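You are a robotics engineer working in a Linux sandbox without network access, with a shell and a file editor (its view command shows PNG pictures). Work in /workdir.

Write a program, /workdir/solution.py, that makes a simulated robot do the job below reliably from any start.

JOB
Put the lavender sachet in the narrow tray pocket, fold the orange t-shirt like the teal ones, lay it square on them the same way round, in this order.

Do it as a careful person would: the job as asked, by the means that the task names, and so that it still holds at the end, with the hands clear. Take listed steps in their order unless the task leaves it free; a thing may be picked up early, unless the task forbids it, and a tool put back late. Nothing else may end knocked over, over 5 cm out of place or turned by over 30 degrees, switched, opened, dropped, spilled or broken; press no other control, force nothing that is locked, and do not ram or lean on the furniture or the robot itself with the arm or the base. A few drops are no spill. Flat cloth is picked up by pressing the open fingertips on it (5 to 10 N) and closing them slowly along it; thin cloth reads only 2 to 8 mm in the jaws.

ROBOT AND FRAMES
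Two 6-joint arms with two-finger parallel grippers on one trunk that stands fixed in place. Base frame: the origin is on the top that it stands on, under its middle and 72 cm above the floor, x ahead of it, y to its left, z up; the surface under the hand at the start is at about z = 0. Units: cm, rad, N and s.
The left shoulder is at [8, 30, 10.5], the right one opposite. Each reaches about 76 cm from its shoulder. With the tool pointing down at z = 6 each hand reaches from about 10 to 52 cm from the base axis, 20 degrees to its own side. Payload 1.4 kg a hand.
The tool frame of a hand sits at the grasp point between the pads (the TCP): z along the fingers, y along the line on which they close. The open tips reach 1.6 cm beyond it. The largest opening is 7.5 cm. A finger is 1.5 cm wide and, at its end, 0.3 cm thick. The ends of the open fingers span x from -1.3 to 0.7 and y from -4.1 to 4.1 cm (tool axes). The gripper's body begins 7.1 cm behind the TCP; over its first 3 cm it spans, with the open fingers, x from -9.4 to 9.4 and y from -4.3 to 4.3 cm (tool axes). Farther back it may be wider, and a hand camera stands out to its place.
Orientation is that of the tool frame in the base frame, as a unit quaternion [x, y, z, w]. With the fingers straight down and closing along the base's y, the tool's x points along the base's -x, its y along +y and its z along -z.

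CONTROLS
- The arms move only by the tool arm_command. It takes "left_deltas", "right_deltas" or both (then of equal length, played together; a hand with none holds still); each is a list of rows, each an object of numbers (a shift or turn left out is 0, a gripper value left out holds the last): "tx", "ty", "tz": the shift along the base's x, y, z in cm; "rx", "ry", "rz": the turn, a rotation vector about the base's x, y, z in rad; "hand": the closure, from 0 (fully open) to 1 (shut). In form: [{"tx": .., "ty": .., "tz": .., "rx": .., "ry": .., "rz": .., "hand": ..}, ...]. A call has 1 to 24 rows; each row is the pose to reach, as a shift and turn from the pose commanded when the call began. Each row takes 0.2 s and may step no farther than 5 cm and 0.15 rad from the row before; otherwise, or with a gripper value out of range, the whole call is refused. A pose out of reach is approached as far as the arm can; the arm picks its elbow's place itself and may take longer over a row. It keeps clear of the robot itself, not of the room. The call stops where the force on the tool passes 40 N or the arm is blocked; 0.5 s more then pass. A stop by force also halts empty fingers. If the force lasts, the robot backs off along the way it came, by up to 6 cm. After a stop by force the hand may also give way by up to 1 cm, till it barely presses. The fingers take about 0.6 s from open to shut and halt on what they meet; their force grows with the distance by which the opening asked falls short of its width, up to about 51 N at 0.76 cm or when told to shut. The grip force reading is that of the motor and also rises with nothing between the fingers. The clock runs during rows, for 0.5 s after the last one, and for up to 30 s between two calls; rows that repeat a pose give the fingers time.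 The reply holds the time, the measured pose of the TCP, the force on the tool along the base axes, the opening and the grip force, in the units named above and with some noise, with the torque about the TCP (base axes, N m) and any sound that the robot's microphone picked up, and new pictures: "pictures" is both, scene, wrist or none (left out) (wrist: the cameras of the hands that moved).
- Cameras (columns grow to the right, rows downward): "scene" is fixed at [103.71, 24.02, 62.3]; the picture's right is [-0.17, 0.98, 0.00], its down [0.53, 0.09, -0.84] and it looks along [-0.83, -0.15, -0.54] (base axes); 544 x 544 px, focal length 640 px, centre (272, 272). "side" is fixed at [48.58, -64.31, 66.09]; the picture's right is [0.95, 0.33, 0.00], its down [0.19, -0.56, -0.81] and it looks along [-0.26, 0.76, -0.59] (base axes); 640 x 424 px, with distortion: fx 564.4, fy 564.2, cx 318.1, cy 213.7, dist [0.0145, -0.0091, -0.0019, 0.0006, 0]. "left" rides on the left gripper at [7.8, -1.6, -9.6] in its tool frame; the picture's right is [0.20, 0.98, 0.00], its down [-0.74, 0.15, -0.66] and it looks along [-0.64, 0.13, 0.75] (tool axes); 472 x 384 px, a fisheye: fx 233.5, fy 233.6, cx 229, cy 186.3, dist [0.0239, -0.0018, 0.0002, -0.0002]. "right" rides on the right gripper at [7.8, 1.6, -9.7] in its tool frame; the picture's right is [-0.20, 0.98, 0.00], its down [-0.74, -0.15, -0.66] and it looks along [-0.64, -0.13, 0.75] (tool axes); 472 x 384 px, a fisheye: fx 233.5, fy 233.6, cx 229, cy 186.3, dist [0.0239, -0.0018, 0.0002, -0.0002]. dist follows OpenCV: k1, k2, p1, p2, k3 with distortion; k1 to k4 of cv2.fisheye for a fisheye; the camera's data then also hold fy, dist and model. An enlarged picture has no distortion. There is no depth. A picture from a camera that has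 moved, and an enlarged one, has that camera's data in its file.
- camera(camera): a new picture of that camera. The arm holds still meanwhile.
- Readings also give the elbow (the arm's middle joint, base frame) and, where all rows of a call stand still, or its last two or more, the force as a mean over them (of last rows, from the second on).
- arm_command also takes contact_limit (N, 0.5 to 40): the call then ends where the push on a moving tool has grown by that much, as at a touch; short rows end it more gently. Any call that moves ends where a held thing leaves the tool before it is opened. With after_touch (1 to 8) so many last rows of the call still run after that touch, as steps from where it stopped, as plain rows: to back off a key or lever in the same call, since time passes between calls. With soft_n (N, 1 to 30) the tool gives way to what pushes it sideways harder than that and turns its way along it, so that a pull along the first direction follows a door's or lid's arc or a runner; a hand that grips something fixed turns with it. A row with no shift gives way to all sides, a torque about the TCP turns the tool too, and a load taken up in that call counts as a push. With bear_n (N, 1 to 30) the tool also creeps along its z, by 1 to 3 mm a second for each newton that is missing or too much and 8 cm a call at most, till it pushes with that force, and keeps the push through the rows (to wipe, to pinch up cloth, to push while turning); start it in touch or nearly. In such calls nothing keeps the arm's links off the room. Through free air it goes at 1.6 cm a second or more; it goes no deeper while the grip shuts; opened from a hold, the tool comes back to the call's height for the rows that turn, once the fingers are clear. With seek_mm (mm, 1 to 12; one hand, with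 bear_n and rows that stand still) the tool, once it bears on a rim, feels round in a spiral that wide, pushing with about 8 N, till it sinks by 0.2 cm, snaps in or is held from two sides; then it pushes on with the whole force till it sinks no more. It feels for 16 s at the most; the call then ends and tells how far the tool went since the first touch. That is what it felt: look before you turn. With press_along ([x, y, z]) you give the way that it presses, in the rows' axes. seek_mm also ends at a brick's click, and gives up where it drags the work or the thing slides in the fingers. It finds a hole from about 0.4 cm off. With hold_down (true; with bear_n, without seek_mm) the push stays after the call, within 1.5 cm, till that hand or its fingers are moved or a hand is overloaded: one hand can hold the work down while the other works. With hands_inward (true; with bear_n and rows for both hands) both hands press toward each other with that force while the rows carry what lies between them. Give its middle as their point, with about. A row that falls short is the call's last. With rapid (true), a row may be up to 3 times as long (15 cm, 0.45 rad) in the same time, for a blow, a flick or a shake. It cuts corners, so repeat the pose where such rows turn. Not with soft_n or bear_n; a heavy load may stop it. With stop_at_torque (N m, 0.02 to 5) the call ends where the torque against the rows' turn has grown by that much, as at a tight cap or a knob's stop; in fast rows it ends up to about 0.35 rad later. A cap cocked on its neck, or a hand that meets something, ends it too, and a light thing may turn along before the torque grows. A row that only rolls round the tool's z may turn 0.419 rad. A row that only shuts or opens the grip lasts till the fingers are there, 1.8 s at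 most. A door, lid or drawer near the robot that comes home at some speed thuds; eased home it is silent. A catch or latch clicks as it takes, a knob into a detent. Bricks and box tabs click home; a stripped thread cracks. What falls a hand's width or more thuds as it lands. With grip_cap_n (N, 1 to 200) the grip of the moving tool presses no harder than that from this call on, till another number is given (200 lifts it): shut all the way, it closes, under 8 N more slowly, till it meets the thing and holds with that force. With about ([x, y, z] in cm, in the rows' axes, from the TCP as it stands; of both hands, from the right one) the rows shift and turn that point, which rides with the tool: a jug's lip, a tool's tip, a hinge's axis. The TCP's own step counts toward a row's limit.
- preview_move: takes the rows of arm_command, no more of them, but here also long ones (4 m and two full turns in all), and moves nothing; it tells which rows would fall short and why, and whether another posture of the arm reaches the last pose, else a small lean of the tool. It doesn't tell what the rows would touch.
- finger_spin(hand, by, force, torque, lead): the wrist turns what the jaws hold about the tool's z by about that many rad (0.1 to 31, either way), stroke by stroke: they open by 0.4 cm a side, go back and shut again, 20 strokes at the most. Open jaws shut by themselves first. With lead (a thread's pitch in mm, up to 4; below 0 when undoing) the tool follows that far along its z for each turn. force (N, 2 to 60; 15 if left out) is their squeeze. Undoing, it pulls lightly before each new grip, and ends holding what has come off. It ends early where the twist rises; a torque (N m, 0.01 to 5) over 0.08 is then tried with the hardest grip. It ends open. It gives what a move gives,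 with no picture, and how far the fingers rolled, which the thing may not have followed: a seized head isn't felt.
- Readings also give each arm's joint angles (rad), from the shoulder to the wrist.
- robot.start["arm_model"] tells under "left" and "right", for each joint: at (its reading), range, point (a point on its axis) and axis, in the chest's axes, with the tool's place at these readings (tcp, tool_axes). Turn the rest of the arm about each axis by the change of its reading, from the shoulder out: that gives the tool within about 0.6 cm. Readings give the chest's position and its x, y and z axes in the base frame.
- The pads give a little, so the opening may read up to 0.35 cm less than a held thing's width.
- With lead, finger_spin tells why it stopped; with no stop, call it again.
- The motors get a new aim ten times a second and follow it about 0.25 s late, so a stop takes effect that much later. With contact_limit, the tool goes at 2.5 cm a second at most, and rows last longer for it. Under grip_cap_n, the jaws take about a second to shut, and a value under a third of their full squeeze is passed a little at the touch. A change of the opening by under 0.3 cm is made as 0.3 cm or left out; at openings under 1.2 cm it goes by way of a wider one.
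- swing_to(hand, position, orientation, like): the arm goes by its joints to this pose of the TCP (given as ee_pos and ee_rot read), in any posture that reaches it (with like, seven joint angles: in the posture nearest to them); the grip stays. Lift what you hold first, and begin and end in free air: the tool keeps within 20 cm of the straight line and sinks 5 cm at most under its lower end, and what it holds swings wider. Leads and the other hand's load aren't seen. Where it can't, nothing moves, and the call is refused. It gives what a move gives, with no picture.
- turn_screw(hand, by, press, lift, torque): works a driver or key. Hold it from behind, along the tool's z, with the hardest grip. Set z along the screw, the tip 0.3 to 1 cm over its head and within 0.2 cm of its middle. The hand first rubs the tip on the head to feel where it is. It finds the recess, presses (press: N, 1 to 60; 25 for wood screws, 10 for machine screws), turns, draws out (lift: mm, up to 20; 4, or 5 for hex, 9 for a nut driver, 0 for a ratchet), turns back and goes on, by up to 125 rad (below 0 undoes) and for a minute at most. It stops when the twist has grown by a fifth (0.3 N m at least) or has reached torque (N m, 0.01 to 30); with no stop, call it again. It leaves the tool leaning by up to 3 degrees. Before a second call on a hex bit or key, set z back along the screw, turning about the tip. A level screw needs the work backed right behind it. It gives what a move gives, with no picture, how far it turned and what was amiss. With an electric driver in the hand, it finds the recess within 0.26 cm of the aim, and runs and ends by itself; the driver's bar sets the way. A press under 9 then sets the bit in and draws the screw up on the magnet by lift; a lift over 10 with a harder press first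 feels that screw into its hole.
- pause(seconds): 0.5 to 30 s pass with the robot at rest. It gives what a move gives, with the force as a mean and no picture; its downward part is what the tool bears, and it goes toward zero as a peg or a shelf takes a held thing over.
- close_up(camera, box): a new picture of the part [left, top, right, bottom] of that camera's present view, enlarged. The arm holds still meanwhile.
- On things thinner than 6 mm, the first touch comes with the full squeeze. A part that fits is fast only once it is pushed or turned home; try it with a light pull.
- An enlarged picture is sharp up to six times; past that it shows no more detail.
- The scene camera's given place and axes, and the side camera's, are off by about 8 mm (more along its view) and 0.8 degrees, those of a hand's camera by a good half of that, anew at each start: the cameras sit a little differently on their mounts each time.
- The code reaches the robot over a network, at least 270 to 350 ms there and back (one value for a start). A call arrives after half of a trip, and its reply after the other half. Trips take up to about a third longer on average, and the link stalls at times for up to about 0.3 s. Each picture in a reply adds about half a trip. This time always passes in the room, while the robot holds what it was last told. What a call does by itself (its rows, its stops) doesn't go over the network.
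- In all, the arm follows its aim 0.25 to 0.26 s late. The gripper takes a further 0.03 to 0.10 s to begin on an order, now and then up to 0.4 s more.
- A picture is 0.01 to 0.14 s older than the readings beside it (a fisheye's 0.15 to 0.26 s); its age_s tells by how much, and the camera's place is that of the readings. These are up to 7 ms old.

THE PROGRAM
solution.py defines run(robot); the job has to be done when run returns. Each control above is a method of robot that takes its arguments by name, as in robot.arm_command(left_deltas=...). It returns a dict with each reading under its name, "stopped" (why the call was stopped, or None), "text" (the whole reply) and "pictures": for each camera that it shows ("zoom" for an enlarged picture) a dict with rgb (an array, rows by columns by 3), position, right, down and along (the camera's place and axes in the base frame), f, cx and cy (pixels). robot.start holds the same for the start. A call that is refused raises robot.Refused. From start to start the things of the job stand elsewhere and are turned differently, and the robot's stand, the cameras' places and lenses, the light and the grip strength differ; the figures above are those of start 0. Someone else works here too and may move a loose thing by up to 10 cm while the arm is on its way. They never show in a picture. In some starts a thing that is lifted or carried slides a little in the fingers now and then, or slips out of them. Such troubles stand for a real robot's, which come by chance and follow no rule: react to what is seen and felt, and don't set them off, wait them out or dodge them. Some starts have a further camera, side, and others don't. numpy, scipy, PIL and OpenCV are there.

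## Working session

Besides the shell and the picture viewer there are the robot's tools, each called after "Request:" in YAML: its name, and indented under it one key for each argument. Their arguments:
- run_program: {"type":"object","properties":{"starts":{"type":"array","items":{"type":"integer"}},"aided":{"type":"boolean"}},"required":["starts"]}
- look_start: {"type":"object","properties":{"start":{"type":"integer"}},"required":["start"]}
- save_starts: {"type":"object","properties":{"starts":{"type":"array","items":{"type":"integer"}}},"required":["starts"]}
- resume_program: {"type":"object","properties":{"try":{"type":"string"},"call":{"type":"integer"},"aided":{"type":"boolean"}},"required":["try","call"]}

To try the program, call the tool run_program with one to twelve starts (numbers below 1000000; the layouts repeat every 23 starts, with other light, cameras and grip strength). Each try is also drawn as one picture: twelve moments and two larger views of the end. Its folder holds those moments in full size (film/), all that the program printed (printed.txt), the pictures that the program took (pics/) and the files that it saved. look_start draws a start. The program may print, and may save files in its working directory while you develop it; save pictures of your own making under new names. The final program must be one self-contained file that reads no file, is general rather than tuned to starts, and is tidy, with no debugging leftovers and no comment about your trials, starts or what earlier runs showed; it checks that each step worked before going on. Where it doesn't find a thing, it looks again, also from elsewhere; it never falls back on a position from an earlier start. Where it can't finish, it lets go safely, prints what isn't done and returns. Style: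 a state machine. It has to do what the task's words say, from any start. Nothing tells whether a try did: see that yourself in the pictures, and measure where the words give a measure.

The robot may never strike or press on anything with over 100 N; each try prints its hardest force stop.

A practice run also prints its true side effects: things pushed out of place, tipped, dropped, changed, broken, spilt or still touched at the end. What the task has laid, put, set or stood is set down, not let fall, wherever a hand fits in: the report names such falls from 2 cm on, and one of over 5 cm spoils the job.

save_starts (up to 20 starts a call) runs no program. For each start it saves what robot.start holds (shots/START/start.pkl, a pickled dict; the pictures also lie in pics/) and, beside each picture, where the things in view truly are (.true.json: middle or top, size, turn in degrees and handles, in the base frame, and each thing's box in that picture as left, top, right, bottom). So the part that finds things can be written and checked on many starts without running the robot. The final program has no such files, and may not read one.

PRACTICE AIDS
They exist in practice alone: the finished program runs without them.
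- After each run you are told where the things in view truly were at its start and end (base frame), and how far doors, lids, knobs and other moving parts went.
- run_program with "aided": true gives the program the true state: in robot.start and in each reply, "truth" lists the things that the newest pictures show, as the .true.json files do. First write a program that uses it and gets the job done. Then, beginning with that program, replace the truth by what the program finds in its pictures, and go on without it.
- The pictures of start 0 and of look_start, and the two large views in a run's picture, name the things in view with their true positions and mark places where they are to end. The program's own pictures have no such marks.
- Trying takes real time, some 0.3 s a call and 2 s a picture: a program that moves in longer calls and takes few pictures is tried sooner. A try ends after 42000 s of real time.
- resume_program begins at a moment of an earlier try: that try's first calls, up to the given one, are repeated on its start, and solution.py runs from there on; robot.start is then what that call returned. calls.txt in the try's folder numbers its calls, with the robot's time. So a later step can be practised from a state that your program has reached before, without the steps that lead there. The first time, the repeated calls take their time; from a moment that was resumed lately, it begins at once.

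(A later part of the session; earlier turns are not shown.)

```bash
cd /workdir; cat src/c_see.py
```

```text
# ---------------------------------------------------------------- vision

DROOP = 3.3e-4  # an arm bends down under its weight by this times the square of its reach, which its readings don't show
SCALE = 5
CORNER = np.array([0.0, -60.0])
GRID = CORNER + np.moveaxis(np.mgrid[:76 * SCALE, :124 * SCALE], 0, -1) / SCALE


def project(picture, points):
    """Pixels of base-frame points."""
    d = (points - picture['position']).astype(np.float32)
    x, y, z = (d @ np.float32(picture[axis]) for axis in ('right', 'down', 'along'))
    if picture.get('model') == 'fisheye':
        r, k = np.hypot(x, y), picture['dist']
        t = np.arctan2(r, z)
        scale = t * (1 + k[0] * t ** 2 + k[1] * t ** 4) / np.maximum(r, 1e-6)
    else:
        scale = 1 / np.maximum(z, 1e-3)
    return np.stack([picture['cx'] + picture['f'] * scale * x, picture['cy'] + picture['f'] * scale * y], -1).astype(np.float32)


def disc(radius):
    return cv2.getStructuringElement(cv2.MORPH_ELLIPSE, (2 * radius + 1,) * 2)


def opened(mask, radius):
    return cv2.morphologyEx(mask.astype(np.uint8), cv2.MORPH_OPEN, disc(radius)) > 0


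def closed(mask, radius):
    return cv2.morphologyEx(mask.astype(np.uint8), cv2.MORPH_CLOSE, disc(radius)) > 0


def grown(mask, radius):
    return cv2.dilate(mask.astype(np.uint8), disc(radius)) > 0


def largest(mask):
    count, labels, sizes, _ = cv2.connectedComponentsWithStats(mask.astype(np.uint8))
    return labels == 1 + sizes[1:, cv2.CC_STAT_AREA].argmax() if count > 1 else np.zeros(mask.shape, bool)


def area(mask):
    return mask.sum() / SCALE ** 2


def sample(values, frame, s, t):
    """Values of the grid at places in a frame."""
    cells = (frame.point(s[..., None], t[..., None]) - CORNER) * SCALE
    return cv2.remap(np.float32(values), np.float32(cells[..., ::-1]), None, cv2.INTER_LINEAR)


def straight_edge(values, frame):
    """Frame on the straight line near a frame's origin across which the values drop most, or None."""
    s, t = np.mgrid[-3.5:3.51:0.1, -7.5:7.51:0.5]
    drop = -ndimage.gaussian_filter1d(sample(values, frame, s, t), 3.0, axis=0, order=1)
    lanes, places = t[0], s[drop.argmax(0), 0]
    slope, offset = stats.siegelslopes(places, lanes)
    on = (abs(places - offset - slope * lanes) < 0.8) & (drop.max(0) > 0.01)
    if on.mean() < 0.6:
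        return None
    slope, offset = np.polyfit(lanes[on], places[on], 1)
    return Frame(frame.point(offset), frame.along - slope * frame.across)


def mount_error(picture, p, R, opening):
    """How far a hand's camera sits from its reading, in tool axes, judged by the fingertips. None if they don't show."""
    depth, across = np.mgrid[-30:31, -20:21] * 0.05
    width, weight = 0.14 + 0.27 * np.maximum(depth, 0), 1 / (0.6 + abs(depth))
    finger = weight * ((depth > 0) & (abs(across) < width - 0.05))
    around = weight * ((depth > -0.45) & (abs(across) < width + 0.4) & ((depth < -0.05) | (abs(across) > width + 0.05)))
    wedge = np.float32(around / around.sum() - finger / finger.sum())
    brightness = np.log(np.float32(picture['rgb'][..., 0]) + 25)
    camera = R.T @ (picture['position'] - p)
    z, y = np.mgrid[3.6:-4:-0.05, -3:3:0.05]
    normal, offset, inner = 0.02 * np.eye(3), np.zeros(3), np.s_[:-35, 22:-22]
    for side in (-1, 1):
        tip = np.array([0.3, side * (opening / 2 + 0.2), 0.0])
        plane = tip + np.stack([0 * z, y, z], -1)
        patch = cv2.remap(brightness, project(picture, p + plane @ R.T), None, cv2.INTER_LINEAR)
        score = cv2.filter2D(patch, -1, wedge)[inner]
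        best = np.unravel_index(score.argmax(), score.shape)
        if score[best] < 0.25:
            return None
        ray = unit(plane[inner][best] - camera)
        across_ray = np.eye(3) - np.outer(ray, ray)
        normal, offset = normal + across_ray, offset + across_ray @ (tip - camera)
    error = np.linalg.solve(normal, offset)
    return error if norm(error) < 2.5 else None


class View:
    """A picture redrawn from above on the level plane at height z. A hand's view is truest under its fingertips."""

    def __init__(self, picture, z, fingertips=None):
        self.camera, self.z = picture['position'], z
        pixels = project(picture, np.dstack([GRID, np.full(GRID.shape[:2], z)]))
        self.seen = ((pixels > 1) & (pixels < np.array(picture['rgb'].shape[1::-1]) - 2)).all(-1)
        self.distance = np.full(GRID.shape[:2], 15.0)
        if fingertips is not None:
            self.distance = norm(GRID - fingertips[:2])
            self.seen &= self.distance < 30
        if picture.get('model') == 'fisheye':
            self.seen &= norm(pixels - [picture['cx'], picture['cy']]) < 1.05 * picture['f']
        smooth = cv2.GaussianBlur(np.float32(picture['rgb']) / 255, (0, 0), 0.7)
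        self.rgb = cv2.remap(smooth, pixels, None, cv2.INTER_LINEAR)
        self.light, self.red, self.yellow = np.moveaxis(cv2.cvtColor(self.rgb, cv2.COLOR_RGB2Lab), -1, 0)
        self.warm = self.seen & (self.yellow > 6) & (self.light > 20) & (self.red > -10)

    def glare(self, where):
        """The share of a part of the view that is too bright for the camera."""
        part = self.warm & where
        return np.mean(self.rgb[part, 0] > 0.99) if part.any() else 0.0

    def patch(self, colour, least_area):
        """The largest patch in which `colour` is positive, or None."""
        mask = largest(closed(opened(self.seen & (colour > 0), 1), 5))
        return ndimage.binary_fill_holes(mask) if area(mask) > least_area else None

    def sachet(self):
        """Frame along the lavender sachet, or None."""
        wood = np.median(self.yellow[self.warm]) if self.warm.any() else 20.0
        purple = np.minimum(self.red - 5, 0.5 * self.red - self.yellow - 12)
        core = self.patch(purple, 5)
        if core is None:
            return None
        cool = np.minimum(0.3 * (wood - 20), 3) + 0.3 * self.red - self.yellow
        lit = grown(core, 12) & (self.light > 0.5 * np.median(self.light[core]))
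        mask = self.patch(np.where(lit, np.minimum(cool, self.red - 2), -1), 12)
        if mask is None or area(mask) > 60:
            return None
        centre, (a, b), degrees = cv2.minAreaRect(np.float32(GRID[opened(mask, 2)]))
        return Frame(centre, heading(math.radians(degrees + 90 * (a < b))))

    def pile(self):
        """Frame at the middle of the teal pile's far edge, pointing away from the robot, or None."""
        mask = self.patch(-self.red - 0.2 * self.yellow - 7, 80)
        if mask is None:
            return None
        points = GRID[mask]
        cut = grown(~self.seen, 2)[mask]
        frame = Frame(points.mean(0), [1, 0])
        for _ in range(3):
            s, t = frame.s(points), frame.t(points)
            far = np.median([s[abs(t - lane) < 0.3].max(initial=-99) for lane in np.arange(-4, 4.1, 0.5)])
            rows = [(row - far, abs(s - row) < 0.25) for row in far - np.arange(3.5, 20.0, 0.5)]
            middles = [(row, (t[on].max() + t[on].min()) / 2) for row, on in rows
                       if on.any() and not cut[on].any() and np.ptp(t[on]) > 14]
            if len(middles) < 8:
                return None
            slope, offset = np.polyfit(*np.transpose(middles), 1)
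            frame = Frame(frame.point(far, offset), frame.along + slope * frame.across)
        return frame

    def pocket(self, guess):
        """Frame across the tray's pocket, fitted to its two long walls, or None. Their tops are lighter than their insides."""
        s, t = np.mgrid[-6:6.01:0.1, -9:9.01:0.4]
        light = np.where(self.seen, np.log(self.light + 8), np.nan)
        width, best, found = 58, 0.1, None
        shifts = s[width // 2 + 2:-width // 2 - 2, 0]
        for swerve in np.arange(-0.15, 0.151, 0.01):
            frame = Frame(guess.origin, guess.along + swerve * guess.across)
            patch = sample(light, frame, s, t)
            rise = np.nan_to_num(np.clip(patch[4:] - patch[:-4], -0.15, 0.15)).mean(1)
            near, far = -rise[:-width], rise[width:]
            score = np.minimum(near + far, 3 * np.minimum(near, far) + 0.05) * (abs(shifts) < 2.2)
            if score.max() > best:
                best, found = score.max(), Frame(frame.point(shifts[score.argmax()]), frame.along)
        return found

    def table_edge(self, y):
        """The x at which the table top ends around this y, or else the farthest x in sight."""
        strip = abs(GRID[0, :, 1] - y) < 14
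        light, seen = np.log(self.light[:, strip] + 5), self.seen[:, strip]
        for row in range(47 * SCALE, len(GRID) - SCALE):
            columns = seen[row + SCALE]
            if columns.sum() < 3 * SCALE:
                break
            before, after = np.median(light[row - 6:row, columns], 0), light[row + 1:row + SCALE, columns].max(0)
            if np.median(before - after) > 0.1:
                break
        return GRID[row, 0, 0]

    def shirt(self, table):
        """Mask of the orange shirt, or None if it can't be told from the wood. `table` masks the open table."""
        if area(self.warm & table) < 60:
            return None
        bright = np.percentile(self.light[self.warm & table], 70)
        clipped = np.clip(2 * self.glare(table) - 0.7, 0, 1)
        tone = cv2.GaussianBlur((1 - 0.8 * clipped) * self.red + (0.15 + 0.65 * clipped) * self.yellow, (0, 0), 0.8)
        values = tone[self.warm & table & (self.light > 0.65 * bright)]
        wood, orange = np.percentile(values, [8, 98])
        for _ in range(6):
            limit = wood + max(0.42 * (orange - wood), 5.5)
            if area(values > limit) < 8:
                return None
            wood, orange = np.median(values[values <= limit]), np.median(values[values > limit])
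        limit += 0.22 * clipped * (orange - wood)
        sure = opened(self.warm & (self.light > np.where(table, 0.25, 0.72) * bright) & (tone > limit), 1)
        sure &= largest(grown(sure & table, 6)) | ~table
        # Glare gives cloth and wood the same colour; there the cloth's shadow line decides.
        glare = self.rgb[..., 0] > 0.955 * np.percentile(self.rgb[..., 0][self.warm], 99.8)
        doubtful = grown(sure, 2) | (self.warm & grown(glare, 2) & grown(sure, 18))
        markers = np.where(sure, 2, np.where(doubtful, 0, 1)).astype(np.int32)
        cv2.watershed((self.rgb * 255).astype(np.uint8), markers)
        return ndimage.binary_fill_holes(largest(opened(closed(markers == 2, 2), 2)))


class Outline:
    """The shirt's outline, pieced together from the views taken since it was last touched."""

    def __init__(self):
        self.cloth, self.seen = np.zeros((2, *GRID.shape[:2]), bool)
        self.distance = np.full(GRID.shape[:2], np.inf)

    def add(self, view, table):
        cloth = view.shirt(table)
        if cloth is None:
            return
        known = cloth | (view.seen & ~grown(table & opened(~view.warm, 2), 2))
        self.seen |= view.seen
        better = known & (view.distance <= self.distance)
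        self.cloth[better], self.distance[better] = cloth[better], view.distance[better]

    def rim(self, wanted):
        """The best seen of the outline's points for which `wanted` holds."""
        bare = ~self.cloth & np.isfinite(self.distance)
        rim = largest(opened(self.cloth, 2)) & grown(opened(bare, 2), 2)
        points, distance = GRID[rim], self.distance[rim]
        keep = wanted(points)
        return points[keep & (distance < distance[keep].min() + 9)] if keep.any() else points[keep]

    def corner(self, outward, near, radius):
        """The point within `radius` of `near` that lies farthest outward, or None."""
        points = self.rim(lambda p: norm(p - near) < radius)
        if len(points) < 10:
            return None
        reach = points @ outward
        return points[reach > reach.max() - 0.25].mean(0)

    def edge(self, near, outward, reach=5.0, half=1.5):
        """Where the line through `near` leaves the cloth in the direction `outward`, or None."""
        frame = Frame(near, outward)
        points = self.rim(lambda p: frame.covers(p, (2 * reach, 2 * half)))
        lane = np.floor(frame.t(points) * 2.5)
        outermost = [frame.s(points[lane == i]).max() for i in np.unique(lane)]
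        return frame.point(np.median(outermost)) if len(outermost) >= 2.5 * half else None

    def middle(self, near=None, radius=4.0):
        """The middle of the cloth, or of its part around `near`."""
        points = GRID[largest(self.cloth)]
        if near is not None:
            points = points[norm(points - near) < radius]
        return points.mean(0) if len(points) else None


class Eyes:
    """Gives views from the newest pictures, with the cameras' places corrected by what has been seen."""

    def __init__(self, arms):
        self.arms, self.mount_errors, self.sightings = arms, {hand: [] for hand in HANDS}, []
        self.scene_position = self.picture('scene')['position']
        for hand in HANDS:
            self.note_mount(hand)

    def picture(self, name):
        picture = dict(self.arms.reading['pictures'][name])
        for key in ('position', 'right', 'down', 'along'):
            picture[key] = np.array(picture[key], float)
        return picture

    def enlarge(self, camera, points):
        """Takes an enlarged picture of what a camera shows of these points. It is exposed for that part alone."""
        picture = self.picture(camera)
        pixels, size = project(picture, points), np.array(picture['rgb'].shape[1::-1])
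        box = *np.clip(pixels.min(0), 0, size - 61), *np.clip(pixels.max(0), 60, size - 1)
        reply = self.arms.robot.close_up(camera=camera, box=[int(v) for v in box])
        self.arms.reading['pictures'] = self.arms.reading['pictures'] | {'enlarged ' + camera: reply['pictures']['zoom']}

    def has(self, name):
        return name in self.arms.reading['pictures']

    def note_mount(self, hand):
        error = mount_error(self.picture(hand), *self.arms.pose(hand), self.arms.width(hand)) if self.arms.jaws[hand] > 2 else None
        if error is not None:
            self.mount_errors[hand].append(error)

    def hand(self, hand, z, enlarged=False):
        if not enlarged:
            self.note_mount(hand)
        picture, (p, R) = self.picture('enlarged ' * enlarged + hand), self.arms.pose(hand)
        picture['position'] += R @ np.median(self.mount_errors[hand] or [np.zeros(3)], 0) - DROOP * norm(p[:2] - BASE[hand]) ** 2 * UP
        return View(picture, z, p)

    def scene_turn(self):
        """The small turn of the scene camera that best explains where the hands found what it showed."""
        seen, found = ([unit(pair[k] - self.scene_position) for pair in self.sightings] + list(0.15 * np.eye(3)) for k in (0, 1))
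        return Rotation.align_vectors(found, seen)[0].as_matrix()

    def scene(self, z, enlarged=False):
        picture, correction = self.picture('enlarged ' * enlarged + 'scene'), self.scene_turn()
        for axis in ('right', 'down', 'along'):
            picture[axis] = correction @ picture[axis]
        return View(picture, z)

    def calibrate(self, seen, found):
        """Takes a point as the scene camera showed it and as a hand's camera found it."""
        if norm(seen - found) < 3.5:
            self.sightings.append((self.scene_position + self.scene_turn().T @ (seen - self.scene_position), found))
```

```bash
cd /workdir; sed -n 1,320p src/d_job.py
```

```text
# ---------------------------------------------------------------- handling cloth

PILE, TRAY, POCKET_FLOOR = (22.9, 18.9, 4.8), (33.6, 24.0, 2.4), 0.6
SHIRT_LENGTH, COLLAR = 42.8, 5.3
HOVER, THINNEST_HOLD, ALL_LAYERS = 4.8, 0.08, 0.45
AHEAD = np.array([1.0, 0.0])


class Grip:
    """A corner or edge of the shirt and the way to take it: the inner finger lands `bite` from it, along `inward`."""

    def __init__(self, point, outward, inward, corner=False, offset=0.0, bite=3.3, opening=4.0, doubt=4.0, **attitude):
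        self.point, self.outward, self.inward = point, unit(outward), unit(inward)
        self.corner, self.offset, self.bite, self.opening, self.doubt = corner, offset, bite, opening, doubt
        self.attitudes = attitudes(self.inward, **attitude)

    def inside(self, depth):
        return self.point + self.offset + depth * self.inward

    def middle(self):
        return self.inside(self.bite - self.opening / 2)

    def find(self, outline, reach):
        if self.corner:
            return outline.corner(self.outward, self.point, reach)
        return outline.edge(self.point, self.outward, reach)


class Handling:
    """Looking at the shirt, taking hold of it and letting it go."""

    def __init__(self, robot):
        self.arms = Arms(robot)
        self.eyes = Eyes(self.arms)
        self.lane, self.table = 0.0, None

    def outline(self, *views):
        outline = Outline()
        for view in views:
            outline.add(view, self.table)
        return outline

    def parked(self, hand):
        p = [26, self.lane + SIDE[hand] * 26, 19]
        return To(p, tool(0.3 * azimuth(hand, p)))

    def park(self):
        """Takes the hands out of the scene camera's view, and a picture with it."""
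        step = {hand: self.parked(hand) for hand in HANDS}
        if not self.eyes.has('scene') or any(norm(step[hand].p - self.arms.aim[hand][0]) > 0.1 for hand in HANDS):
            self.arms.move(step, look='scene')

    def tour(self, z):
        """Views of the table from the hands, one place after another."""
        for hand, y in (('left', 40), ('left', 22), ('left', 4), ('right', -14), ('right', -32)):
            for x in (46, 32):
                self.arms.move({other: self.parked(other) for other in HANDS} | {hand: To([x, y, 15], tool(azimuth(hand, [x, y])), WIDE_OPEN)},
                               look='wrist')
                yield self.eyes.hand(hand, z)

    def search(self, name, find, z):
        """Looks with the hands for a thing that the scene camera doesn't show."""
        found = next(filter(None, map(find, self.tour(z))), None)
        if found is None:
            raise Trouble(f'the {name} is not in sight')
        return found

    def scene_outline(self, z):
        """The outline in the newest scene picture, sharpened by an enlarged one."""
        outline = self.outline(self.eyes.scene(z))
        if outline.cloth.any():
            if not self.eyes.has('enlarged scene'):
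                self.eyes.enlarge('scene', np.insert(GRID[grown(outline.cloth, 6 * SCALE)], 2, z, 1))
            outline.add(self.eyes.scene(z, enlarged=True), self.table)
        return outline

    def hand_view(self, hand, near, z):
        """The newest view from a hand; where glare hides the colours around `near`, an enlarged one of that part."""
        view, around = self.eyes.hand(hand, z), norm(GRID - near) < 9
        if view.glare(around) < 0.25:
            return view
        self.eyes.enlarge(hand, np.insert(GRID[around & view.seen], 2, z, 1))
        return self.eyes.hand(hand, z, enlarged=True)

    def overview(self, z=0.3):
        self.park()
        outline = self.scene_outline(z)
        if area(outline.cloth) < 100:
            outline = self.outline(*self.tour(z))
        if area(outline.cloth) < 100:
            raise Trouble('the shirt is not in sight')
        return outline

    def abreast(self, x, span, z, R=None, rows=1):
        """A step that holds the hands side by side over the lane."""
        places = {hand: [x, self.lane + SIDE[hand] * span / 2, z] for hand in HANDS}
        return {hand: To(p, R[hand] if R else tool(azimuth(hand, p)), rows=rows) for hand, p in places.items()}

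    def shifted(self, hands, level, up, jaws=None, rows=1):
        """A step that shifts hands from where they are now; `level` gives each hand's shift along the table."""
        return {hand: To(off_base(hand, self.arms.aim[hand][0] + at(level(hand), up)), None, jaws, rows) for hand in hands}

    def look_closely(self, hand, grip, z=0.2, farther=0.0):
        """Moves a grip to where the hand's camera sees it, if that is within its doubt or `farther` beyond."""
        reach = grip.doubt + farther
        found = grip.find(self.outline(self.hand_view(hand, grip.point, z)), reach + 1)
        if found is not None and norm(found - grip.point) < reach:
            if grip.corner and not farther:
                self.eyes.calibrate(at(grip.point, z), at(found, z))
            grip.point = found

    def pinch_attitudes(self, grips):
        return self.arms.choose({hand: ([at(grip.middle(), z) for z in (-0.5, HOVER)], *grip.attitudes) for hand, grip in grips.items()})

    def first_workable(self, choices):
        """The first of several sets of grips that the hands can take."""
        for grips in choices[:-1]:
            try:
                self.pinch_attitudes(grips)
                return grips
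            except Trouble:
                continue
        return choices[-1]

    def approach(self, step):
        """Comes down to a step from above and looks with the hands' cameras."""
        self.arms.move({hand: to._replace(p=off_base(hand, to.p + 3 * UP)) for hand, to in step.items()}, step, look='wrist')

    def pinch(self, grips):
        """Takes the grips, a dict by hand, pressing the open fingertips on the cloth and closing them along it.

        Returns how often it had to try again.
        """
        arms, R = self.arms, self.pinch_attitudes(grips)
        for hand, grip in grips.items():
            grip.inward = unit(R[hand][:2, 1] * np.sign(R[hand][:2, 1] @ grip.inward))
        empty = grips

        def step(z, opening=1.0, rows=1):
            return {hand: To(at(grip.middle(), z), R[hand], opening * grip.opening, rows) for hand, grip in empty.items()}

        for attempt in range(3):
            if attempt:
                arms.move(step(0.8, rows=4), step(HOVER), look='wrist')
            else:
                self.approach(step(HOVER))
            for hand, grip in empty.items():
                self.look_closely(hand, grip, farther=3.0 * attempt)
            self.shut(step(2.2, rows=2), step(-0.7, rows=3), step(-0.8), step(-1.1 - 0.3 * attempt, 0, 5), step(-0.9, 0, 2))
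            empty = {hand: grip for hand, grip in grips.items() if arms.width(hand) < THINNEST_HOLD}
            if not empty:
                return attempt
        raise Trouble('the fingers keep closing on nothing')

    def shut(self, *steps):
        """Plays steps that end with shut jaws; cloth that escapes a finger on the way doesn't end them."""
        try:
            self.arms.move(*steps)
        except Slipped:
            self.arms.move(steps[-1], steps[-1])

    def gather(self, grips, more_dip):
        """Takes a stack of layers by its sides: the inner fingers hold it down and the outer ones push its edges up to them."""
        arms, R = self.arms, self.pinch_attitudes(grips)

        def step(closure, z, rows=1):
            poses = {}
            for hand, grip in grips.items():
                opening, leant = (1 - closure) * grip.opening, lean(R[hand], grip.inward, closure * more_dip)
                to_inner = leant[:, 1] * np.sign(leant[:2, 1] @ grip.inward) * opening / 2
                middle = grip.inside(grip.bite - 0.8 * closure) - to_inner[:2]
                poses[hand] = To(at(middle, z + abs(to_inner[2])), leant, opening, rows)
            return poses

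        self.approach(step(0, HOVER))
        for hand, grip in grips.items():
            self.look_closely(hand, grip, 0.8)
        self.shut(step(0, 2.5, 2), step(0, -0.4, 3), step(0, -0.5), step(0.5, -0.5, 4), step(1, -0.3, 4), step(1, -0.2, 2))
        if min(map(arms.width, grips)) < ALL_LAYERS:
            raise Trouble('the fingers missed some layers of the folded shirt')

    def swing_over(self, landings, count=6, stride=3.0):
        """Carries the hands in arcs to their landings, a dict of hand -> (position, orientation, height of the arc)."""
        steps = [{} for _ in range(count)]
        for hand, (p, R, height) in landings.items():
            start, R_start = at(self.arms.aim[hand][0], 0.2), self.arms.aim[hand][1]
            for step, f in zip(steps, np.arange(1, count + 1) / count):
                level = start + (p - start) * (1 - math.cos(f * math.pi)) / 2
                z = start[2] + f * (p[2] - start[2]) + height * math.sin(f * math.pi)
                step[hand] = To(at(level, z), turn(f * turn_between(R_start, R)) @ R_start)
        self.carry(*steps, stride=stride)

    def carry(self, *steps, **options):
        """Moves with cloth in the hands, and checks that it stayed there."""
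        holding = [hand for hand in HANDS if self.arms.jaws[hand] == 0]
        self.arms.move(*steps, **options)
        if any(self.arms.width(hand) < THINNEST_HOLD for hand in holding):
            raise Slipped('the cloth has left the fingers')

    def let_go(self, wipes):
        """Opens the hands and draws each along its wipe, which rolls out the pinched tuft, then lifts them."""
        def step(share, up, rows):
            return self.shifted(wipes, lambda hand: share * wipes[hand], up, 2.8, rows)

        self.arms.move(step(0.4, 0.1, 3), step(1.0, 0.3, 2), step(1.25, 7.0, 2))


# ---------------------------------------------------------------- the job

Part = namedtuple('Part', 'stations held unfolded widest crease ahead bite z')


class Job(Handling):
    """The state machine. Each state looks, checks what came before, acts, and returns the next state."""

    MOST_VISITS, MOST_TROUBLES, MOST_SPREADS = 12, 4, 4
    PARTS = (Part((4, 7), 7, 15.0, 12.0, 8.2, 0.0, 2.5, 1.3), Part((27, 30, 33), 30, 18.7, 12.0, 8.4, 1.5, 2.8, 1.7))

    def __init__(self, robot):
        super().__init__(robot)
        self.pile = self.shirt = None
        self.table_edge = 0.0
        self.visits, self.troubles, self.folds = Counter(), Counter(), Counter()
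        self.to_do = ['put the sachet in the pocket', 'fold the t-shirt', 'lay it on the pile']

    def run(self):
        state = self.survey
        while state and self.visits[state] < self.MOST_VISITS and self.troubles[state] < self.MOST_TROUBLES:
            self.visits[state] += 1
            try:
                state = state()
            except Trouble as trouble:
                print(f'{state.__name__}: {trouble}')
                self.troubles[state] += 1
                state = self.recover(state)
        self.release_all()
        print('Not done: ' + '; '.join(self.to_do) if self.to_do else 'Done.')

    def done(self, task):
        self.to_do = [other for other in self.to_do if task not in other]

    def recover(self, state):
        """Lets go, and goes back to the state that looks at how things lie now."""
        self.release_all()
        return {self.spread_by_sleeves: self.take_first_sleeve, self.spread_by_hem: self.check_flat, self.check_flat: self.spread_by_hem,
                self.fold_in_half: self.check_fold, self.stack: self.check_fold}.get(state, state)

    def release_all(self):
        """Sets down what the hands hold and takes them out of the way."""
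        arms = self.arms
        holding = [hand for hand in HANDS if arms.jaws[hand] < 2.5]
        try:
            if holding:
                too_near_tray = max(arms.aim[hand][0][1] for hand in holding) - self.lane - 12
                if too_near_tray > 0 and self.table is not None:
                    arms.move(self.shifted(holding, lambda hand: [0, -too_near_tray], 0))
                arms.move({hand: To(at(arms.aim[hand][0], 2 + arms.space.height(arms.aim[hand][0][:2]))) for hand in holding})
                self.let_go({hand: np.zeros(2) for hand in holding})
            self.park()
        except Trouble as trouble:
            print(f'letting go: {trouble}')

    # ---- the pile and the sachet

    def survey(self):
        self.find_pile()
        self.find_pocket()
        self.lane = float(np.clip(self.pile.point(-8)[1] - 34, -17, 3))
        return self.stow_sachet

    def find_pile(self):
        """Finds the pile and the way it is turned in the scene picture, then its exact place with the left hand's camera."""
        self.park()
        seen = self.eyes.scene(3.8).pile()
        self.set_pile(Frame(seen.point(-1.5), seen.along) if seen else self.search('teal pile', View.pile, 3.8))
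        for _ in range(2):
            self.arms.move({'left': To(at(self.pile.point(-5), 9), tool(angle(self.pile.along)), WIDE_OPEN)}, look='wrist')
            close, tips = self.eyes.hand('left', 3.8).pile(), self.arms.pose('left')[0][:2]
            if close is None:
                raise Trouble("the teal pile doesn't show from close by")
            before, under_tips = self.pile, Frame(tips, self.pile.along)
            self.set_pile(Frame(under_tips.point(0.6 - close.s(tips), -0.3 - close.t(tips)), before.along))
            if norm(before.origin - self.pile.origin) < 2.5:
                break

    def set_pile(self, pile):
        """Takes the frame at the pile's far edge; the tray and its pocket lie around it."""
        self.pile = pile
        middle, tray = (Frame(pile.point(ahead - PILE[0] / 2), pile.along) for ahead in (0.0, 3.2))
        self.pocket = Frame(pile.point(4.95), pile.along)
        self.arms.space.blocks, self.arms.space.wall = [(tray, TRAY), (middle, PILE)], tray.origin[1] + 26
        self.over_pile = middle.covers(GRID, PILE, 5.0)
        self.beside_tray = (GRID[..., 0] > 9) & (tray.t(GRID) < -13) & (tray.t(GRID) > -80)

    def find_pocket(self):
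        """Looks down into the pocket, with the hand turned as it will be with the sachet."""
        place = self.pocket.origin
        self.arms.move({'left': To(at(place, 9), tool(self.sachet_yaw(place, self.pocket.across)), WIDE_OPEN)},
                       {'left': To(at(place, 6), rows=2)}, look='wrist')
        self.pocket = self.eyes.hand('left', TRAY[2]).pocket(self.pocket) or self.pocket

    def find_sachet(self):
        self.park()
        return self.eyes.scene(1.3).sachet() or self.search('sachet', View.sachet, 1.3)

    @staticmethod
    def sachet_yaw(xy, along):
        """The yaw at which the left hand closes across a sachet lying at xy."""
        return angle(along * np.sign(along @ heading(azimuth('left', xy) - 0.3)))

    def stow_sachet(self):
        arms, seen = self.arms, self.find_sachet()
        if self.visits[self.check_sachet] and self.in_pocket(seen):
            return self.sachet_stowed()
        yaw = self.sachet_yaw(seen.origin, seen.along)
        hover, sachet = 5.4 + arms.space.height(seen.origin), seen
        arms.move({'left': To(at(seen.origin, 10), tool(yaw), WIDE_OPEN)})
        for _ in range(3):
```

```bash
cd /workdir; sed -n 320,620p src/d_job.py
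```

```text
        for _ in range(3):
            aimed = sachet
            arms.move({'left': To(at(aimed.origin, hover), rows=2)}, look='wrist')
            sachet = self.eyes.hand('left', 1.4).sachet()
            if sachet is None or norm(sachet.origin - aimed.origin) > 4.5 or abs(sachet.along @ seen.across) > 0.4:
                raise Trouble('the sachet is no longer where it was seen')
            if norm(sachet.origin - aimed.origin) < 1.2:
                break
        self.eyes.calibrate(at(seen.origin, 1.3), at(sachet.origin, 1.3))
        arms.move({'left': To(at(sachet.origin, hover - 1), rows=2)}, {'left': To(at(sachet.origin, 0.7), rows=5)})
        arms.move({'left': To(jaws=0)}, grip_cap_n=12)
        width = arms.width('left')
        if not 1.7 < width < 4.7:
            arms.move({'left': To(jaws=WIDE_OPEN, rows=3)}, {'left': To(at(sachet.origin, 9))})
            raise Trouble('the fingers missed the sachet')
        seated = min(arms.pose('left')[0][2], 1.5) + POCKET_FLOOR
        place, gate = self.pocket.origin, self.pocket.point(1.5, -11)
        final_yaw = self.sachet_yaw(place, self.pocket.across)
        arms.move({'left': To(at(sachet.origin, 4.4), rows=2)}, {'left': To(at(gate, 4.4), tool((yaw + final_yaw) / 2))},
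                  {'left': To(at(place, 4.4), tool(final_yaw))}, stride=3.0)
        # A hand that stops too high has met a wall of the pocket.
        for shift in (0.0, 0.7, -0.7, 1.4, -1.4, 0.0):
            place = self.pocket.point(shift)
            arms.move({'left': To(at(arms.aim['left'][0], 4.4), rows=2)}, {'left': To(at(place, 4.4), rows=2)},
                      {'left': To(at(place, 1.3), rows=5)}, {'left': To()})
            if arms.pose('left')[0][2] < max(seated, 1.7) + 0.55:
                break
        arms.move({'left': To(jaws=min(width + 1.3, 4.9), rows=3)}, {'left': To(at(place, 6.5), rows=4)}, {'left': To(jaws=WIDE_OPEN, rows=2)},
                  grip_cap_n=200, look='wrist')
        return self.check_sachet

    def in_pocket(self, sachet):
        return sachet is not None and self.pocket.covers(sachet.origin, (4.0, 16)) and abs(sachet.along @ self.pocket.along) < 0.45

    def check_sachet(self):
        return self.sachet_stowed() if self.in_pocket(self.eyes.hand('left', 1.7).sachet()) else self.stow_sachet

    def sachet_stowed(self):
        self.done('sachet')
        self.park()
        self.find_table()
        return self.take_first_sleeve

    # ---- spreading the shirt

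    def find_table(self):
        self.table_edge = self.eyes.scene(0.0).table_edge(self.lane) + 0.4
        self.table = self.beside_tray & (GRID[..., 0] < self.table_edge - 1.2)

    def take_first_sleeve(self):
        """Lifts the sleeve that sticks out of the heap toward the tray, which draws the other one out."""
        outline, outward = self.overview(), heading(1.9)
        corner = outline.corner(outward, outline.middle(), 25)
        if corner is None:
            raise Trouble('no sleeve shows')
        inward = unit(self.overview(4.0).middle() - corner) - outward
        self.pinch({'left': Grip(corner, heading(2.05), inward, corner=True, bite=3.5, doubt=6.0, turned=[-1])})
        y = np.clip(corner[1] + 21, self.lane + 14, self.lane + 22)
        self.carry(self.shifted(['left'], lambda hand: np.zeros(2), 5.4, rows=2), {'left': To([32, y - 5, 16.5], tool(-0.6))},
                   {'left': To([33, y, 28.5], tool(-0.5))}, look='scene')
        return self.spread_by_sleeves

    def spread_by_sleeves(self):
        """Hangs the shirt between its sleeves and lays it down, the hem toward the robot."""
        around = self.arms.aim['left'][0][:2] - [3, 24]
        corner = self.scene_outline(0.3).corner(heading(-1.9), around, 11)
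        if corner is None:
            raise Trouble("the second sleeve doesn't show")
        self.pinch({'right': Grip(corner, heading(-2.2), heading(0.8), corner=True, bite=3.4, turned=[1])})
        far = min(55, self.table_edge - 3.5)
        self.carry(self.shifted(['right'], lambda hand: np.zeros(2), 5.4, rows=2),
                   self.abreast(28, 34, 30.5), self.abreast(24, 41, 38.5, rows=4))
        self.carry(self.abreast(30, 41, 27.5), self.abreast(far - 12, 41, 12.5), self.abreast(far, 41, 2.0))
        self.let_go({hand: np.zeros(2) for hand in HANDS})
        return self.spread_by_hem

    @staticmethod
    def near_corners(outline):
        """The two corners of the shirt that are nearest the robot, and the frame between them."""
        frame = Frame(outline.middle(), AHEAD)
        for _ in range(2):
            corners = {hand: outline.corner(unit(SIDE[hand] * frame.across - 1.2 * frame.along), frame.origin, 40) for hand in HANDS}
            if any(corner is None for corner in corners.values()) or norm(corners['left'] - corners['right']) < 9:
                raise Trouble("the hem's corners don't show")
            frame = Frame((corners['left'] + corners['right']) / 2, left_of(corners['right'] - corners['left']))
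        return corners, frame

    def collar_points(self, outline, frame):
        """The two points of the collar, which reach farthest along the frame. A hand looks if they may be out of sight."""
        def far_end():
            return Frame(frame.point(frame.s(GRID[largest(outline.cloth)]).max() - 1), frame.along)

        if not outline.seen[far_end().covers(GRID, (3.5, 15))].all():
            hand = 'left' if self.lane > 0 else 'right'
            self.arms.move({hand: To(at(far_end().origin, 7), tool(angle(frame.along)), WIDE_OPEN)}, look='wrist')
            outline.add(self.hand_view(hand, far_end().origin, 0.3), self.table)
        points = {hand: outline.corner(frame.along, far_end().point(0, SIDE[hand] * COLLAR), 4.5) for hand in HANDS}
        if any(point is None for point in points.values()):
            raise Trouble("the collar doesn't show")
        return points

    def measure(self, outline):
        """Sets the spread shirt's frame, from the middle of its hem toward its collar, and tells whether it lies flat."""
        _, hem = self.near_corners(outline)
        sides = [[outline.edge(hem.point(s, SIDE[hand] * 15), SIDE[hand] * hem.across, 6) for hand in HANDS] for s in range(6, 21, 3)]
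        sides = np.array([pair for pair in sides if all(edge is not None for edge in pair)])
        if len(sides) < 2:
            raise Trouble("the shirt's sides don't show")
        waist, width = sides.mean((0, 1)), np.median(norm(sides[:, 0] - sides[:, 1]))
        collar = self.collar_points(outline, Frame(waist, hem.along))
        neck, spread = (collar['left'] + collar['right']) / 2, collar['left'] - collar['right']
        axis = Frame(waist, neck - waist)
        middle = axis.point(axis.s(hem.origin))
        edge = outline.edge(middle, -axis.along, half=6)
        self.shirt = Frame(middle if edge is None else edge, axis.along)
        return width > 28.5 and self.shirt.s(neck) > 1.32 * width and abs(spread @ axis.along) < 1.8

    def spread_by_hem(self):
        """Hangs the shirt by the corners of its hem and draws it over the table's edge onto the table, the collar last."""
        corners, hem = self.near_corners(self.overview())
        grips = self.first_workable([
            {hand: Grip(corners[hand], SIDE[hand] * hem.across - hem.along, 0.5 * hem.along - SIDE[hand] * hem.across,
                        corner=True, offset=up * hem.along, turned=[SIDE[hand]]) for hand in HANDS} for up in (0.7, 2.0, 3.3, 4.6)])
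        self.pinch(grips)
        up, span = norm(grips['left'].offset) - 0.7, 26.5
        beside_base = self.lane - span / 2 - BASE['right'][1]
        near = max(np.clip(self.table_edge - SHIRT_LENGTH - 1.7, 13.5, 17.0), BASE['right'][0] + math.sqrt(max(12 ** 2 - beside_base ** 2, 0))) + up
        ends = self.abreast(near, span, 1.4)
        R = self.arms.choose({hand: ([np.array(ends[hand].p)], *attitudes(0.2 * AHEAD - [0, SIDE[hand]], turned=[SIDE[hand]], firm=0.3))
                              for hand in HANDS})

        def beyond_edge(by, z, rows=1):
            reach = min(farthest_x(hand, self.lane + SIDE[hand] * span / 2, z - up) for hand in HANDS)
            return self.abreast(min(self.table_edge + by, reach), span, z - up, rows=rows)

        self.carry(self.shifted(HANDS, lambda hand: 2 * hem.along, 6.4, rows=2), beyond_edge(-18, 28.5), beyond_edge(-1, 46),
                   beyond_edge(3.5, 44, 2), beyond_edge(4.5, 41.5, 2))
        self.carry(beyond_edge(0, 38.5, 2), self.abreast(near + 19, span, 17.3),
                   self.abreast(near + 6, span, 5.0, R), self.abreast(near, span, 1.4, R, rows=3))
        self.let_go({hand: np.zeros(2) for hand in HANDS})
        return self.check_flat

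    def check_flat(self):
        flat = self.measure(self.overview())
        return self.fold_sides if flat or self.visits[self.spread_by_hem] >= self.MOST_SPREADS else self.spread_by_hem

    # ---- folding

    def half_width(self, outline, hand, stations):
        """How far the shirt reaches out on a hand's side, at most, at these distances from the hem."""
        outward = SIDE[hand] * self.shirt.across
        edges = [outline.edge(self.shirt.point(s) + 15 * outward, outward, reach=11) for s in stations]
        return max((SIDE[hand] * self.shirt.t(edge) for edge in edges if edge is not None), default=None)

    def fold_sides(self):
        """Folds in the next part of a side that still reaches out too far."""
        outline = self.overview(0.8)
        for hand in HANDS:
            for part in self.PARTS:
                reach = self.half_width(outline, hand, part.stations)
                if (reach or part.unfolded * (not self.folds[hand, part])) > part.widest and self.folds[hand, part] < 2:
                    self.folds[hand, part] += 1
                    self.fold_part(hand, part, reach or part.unfolded)
                    return self.fold_sides
        return self.fold_in_half

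    def fold_part(self, hand, part, reach):
        shirt, outward = self.shirt, SIDE[hand] * self.shirt.across
        grip = Grip(shirt.point(part.held) + reach * outward, outward, -outward, bite=part.bite, opening=part.bite + 0.8)
        self.pinch({hand: grip})
        held = grip.inside(grip.bite)
        landing = held - 2 * max((held - shirt.origin) @ outward - part.crease, 1.5) * outward + part.ahead * shirt.along
        height = max(3.2, 0.36 * norm(landing - grip.middle()))
        self.swing_over({hand: (at(landing, part.z), lean(self.arms.aim[hand][1], outward, 0.45), height)})
        self.let_go({hand: -2.5 * outward})

    LANDING, HELD, INNER, RELEASE, LEAN, MODE, ARC = 1.1, 4.5, 3.6, 2.2, 0.1, 0, 10.5

    def hem_middle(self, outline):
        """The middle of the hem, now that the sides are folded in."""
        shirt = self.shirt
        sides = [outline.edge(shirt.point(4.5, SIDE[hand] * 8), SIDE[hand] * shirt.across, half=2.5) for hand in HANDS]
        middle = shirt.origin if any(side is None for side in sides) else shirt.point(0, shirt.t(np.mean(sides, 0)))
        edge = outline.edge(middle, -shirt.along, half=5)
        return middle if edge is None else edge

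    def fold_in_half(self):
        """Takes both shoulders with the flaps under them and lays the collar just beyond the hem."""
        hem = self.hem_middle(self.overview(1.0))
        collar = self.collar_points(self.overview(0.5), self.shirt)
        neck = (collar['left'] + collar['right']) / 2
        shirt = self.shirt = Frame(hem, neck - hem)

        def shoulder(hand, deeper):
            outward = SIDE[hand] * shirt.across
            return Grip(neck + 7.5 * outward - 2 * shirt.along, shirt.along + 1.2 * outward, -shirt.along - 0.42 * outward, corner=True,
                        offset=-deeper * shirt.along, bite=2.7, opening=3.8, doubt=3.0, tilt=0.5, turned=[SIDE[hand]])

        grips = self.first_workable([{hand: shoulder(hand, deeper) for hand in HANDS} for deeper in (0, 1, 2, 3)])
        # Each pinch that fails draws the shirt along.
        shirt = self.shirt = Frame(shirt.point(1.7 * self.pinch(grips)), shirt.along)
        shoulders = shirt.s(np.mean([grip.point for grip in grips.values()], 0))
        landings = {hand: at(shirt.point(self.LANDING + norm(grip.offset) + 0.4 * (shoulders - shirt.s(grip.point)), shirt.t(grip.middle())), 3.0)
                    for hand, grip in grips.items()}
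        R = self.arms.choose({hand: ([p, p + 4 * UP + at(2 * shirt.along, 0)], *grips[hand].attitudes) for hand, p in landings.items()})
        self.swing_over({hand: (landings[hand], R[hand], self.ARC) for hand in HANDS}, count=8, stride=3.5)

        def step(back, up, jaws, rows):
            return self.shifted(HANDS, lambda hand: -back * shirt.along, up, jaws, rows)

        if self.MODE == 0:
            self.arms.move(step(0.8, 0.1, 3.4, 3))
            self.arms.move(step(1.8, 0.8, 3.4, 3), step(2.2, 7, 3.4, 3))
        elif self.MODE == 1:
            self.arms.move(step(0, 0, 1.2, 2), step(2.0, 0, 5.2, 4))
            self.arms.move(step(0, 7, 5.2, 3))
        else:
            self.arms.move(step(-0.3, 2.5, 0, 2), step(0.2, 2.5, 5.2, 3))
            self.arms.move(step(0, 5, 5.2, 2))
        return self.check_fold

    @staticmethod
    def extents(frame, points):
        """The near, far, right and left bounds of points in a frame."""
        return (*np.percentile(frame.s(points), [0.5, 99]), *np.percentile(frame.t(points), [0.7, 99.3]))

    def check_fold(self):
        """Turns the shirt's frame square to the fold."""
        shirt, cloth = self.shirt, largest(self.overview(1.3).cloth)
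        self.packet = GRID[cloth]
        near, far, right, left = self.extents(shirt, self.packet)
        if far - near > 36:
            return self.fold_in_half
        fold = straight_edge(cloth, Frame(shirt.point(far - 0.5, (left + right) / 2), shirt.along))
        if fold is None or not 17 < far - near < 28:
            raise Trouble('the shirt is not folded in half')
        self.shirt = Frame(shirt.origin, fold.along)
        self.done('fold')
        return self.stack

    # ---- onto the pile

    def fold_on_pile(self, near):
        """Frame on the shirt's fold as the newest scene picture shows it against the pile, or None."""
        return straight_edge(np.sqrt(self.eyes.scene(PILE[2] + 1.0).rgb[..., 0]), Frame(near, self.pile.along))

    def stack(self):
        """Lifts the folded shirt by the sides of its open end, lays it on the pile, the fold first, and draws it square."""
        self.find_pile()
        arms, shirt, held = self.arms, self.shirt, self.HELD + 1.5 * self.troubles[self.stack]
        near, far, right, left = self.extents(shirt, self.packet)
        sides = self.extents(shirt, self.packet[abs(shirt.s(self.packet) - held) < 1.5])[:1:-1]
        bite = np.clip((sides[0] - sides[1]) / 2 - self.INNER, 4.0, 6.1)
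        grips = {hand: Grip(shirt.point(held, t), SIDE[hand] * shirt.across, -SIDE[hand] * shirt.across, bite=bite, opening=bite + 1.4,
                            doubt=2.0, dip=0.2, turned=[SIDE[hand]], firm=2.0) for hand, t in zip(HANDS, sides)}
        self.gather(grips, 0.25)
        start = Frame((grips['left'].point + grips['right'].point) / 2, shirt.along)
        end = Frame(self.pile.point(held + 0.8 - (near + far + PILE[0]) / 2, 0.4), self.pile.along)
        half_span = norm(grips['left'].point - grips['right'].point) / 2 - bite + 1.1
        hang, top = far - held, PILE[2]
        R_start = {hand: lean(arms.aim[hand][1], grip.inward, self.LEAN) for hand, grip in grips.items()}

        def step(frame, s, z, rows=1, yaw=0.0):
            hands = Frame(frame.point(s), heading(angle(frame.along) + yaw))
            turned = turn([0, 0, angle(hands.along) - angle(start.along)])
            return {hand: To(at(hands.point(0, SIDE[hand] * half_span), z), turned @ R_start[hand], rows=rows) for hand in HANDS}

        yaw, low = -0.06, top + self.RELEASE
        self.carry(step(start, 0.7, 4, 3), step(start, 0.3 * hang, 0.65 * hang), stride=3.0)
        self.carry(step(start, hang - 5, top + hang + 1.5), step(end, hang - 4.5, top + hang + 1.5, 1, yaw), step(end, hang - 4.5, top + hang, 3, yaw),
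                   step(end, hang - 5.5, top + 0.72 * hang, 1, yaw), step(end, 5, top + 6.5, 1, yaw), step(end, self.DRAW, low + 2, 2, yaw), stride=2.8, look='scene')
        for s in (self.DRAW / 2, 0.0):
            fold = self.fold_on_pile(end.point(s + self.DRAW / 2 + hang - 1))
            if fold:
                yaw = np.clip(yaw - self.GAIN * wrap(angle(fold.along) - angle(end.along) + 0.025), -0.3, 0.3)
            self.carry(step(end, s, low + 1.2 * s, 3, yaw), look='scene')

        def withdrawn(out, up, rows):
            return {hand: To(arms.aim[hand][0] + at(SIDE[hand] * out * end.across, up), None, 3.0, rows) for hand in HANDS}

        arms.move(withdrawn(1.5, 0.6, 4), withdrawn(bite + 0.5, 2.2, 4), withdrawn(bite + 1.5, 8, 2))
        return self.check_stack

    DRAW, GAIN = 2.4, 1.0

    def check_stack(self):
        self.park()
        fold = self.fold_on_pile(self.pile.point(-0.5))
        if fold and abs(self.pile.s(fold.origin) - 1.2) < 2.5 and abs(fold.along @ self.pile.across) < 0.17:
            self.done('pile')
        return None


def run(robot):
    Job(robot).run()
```

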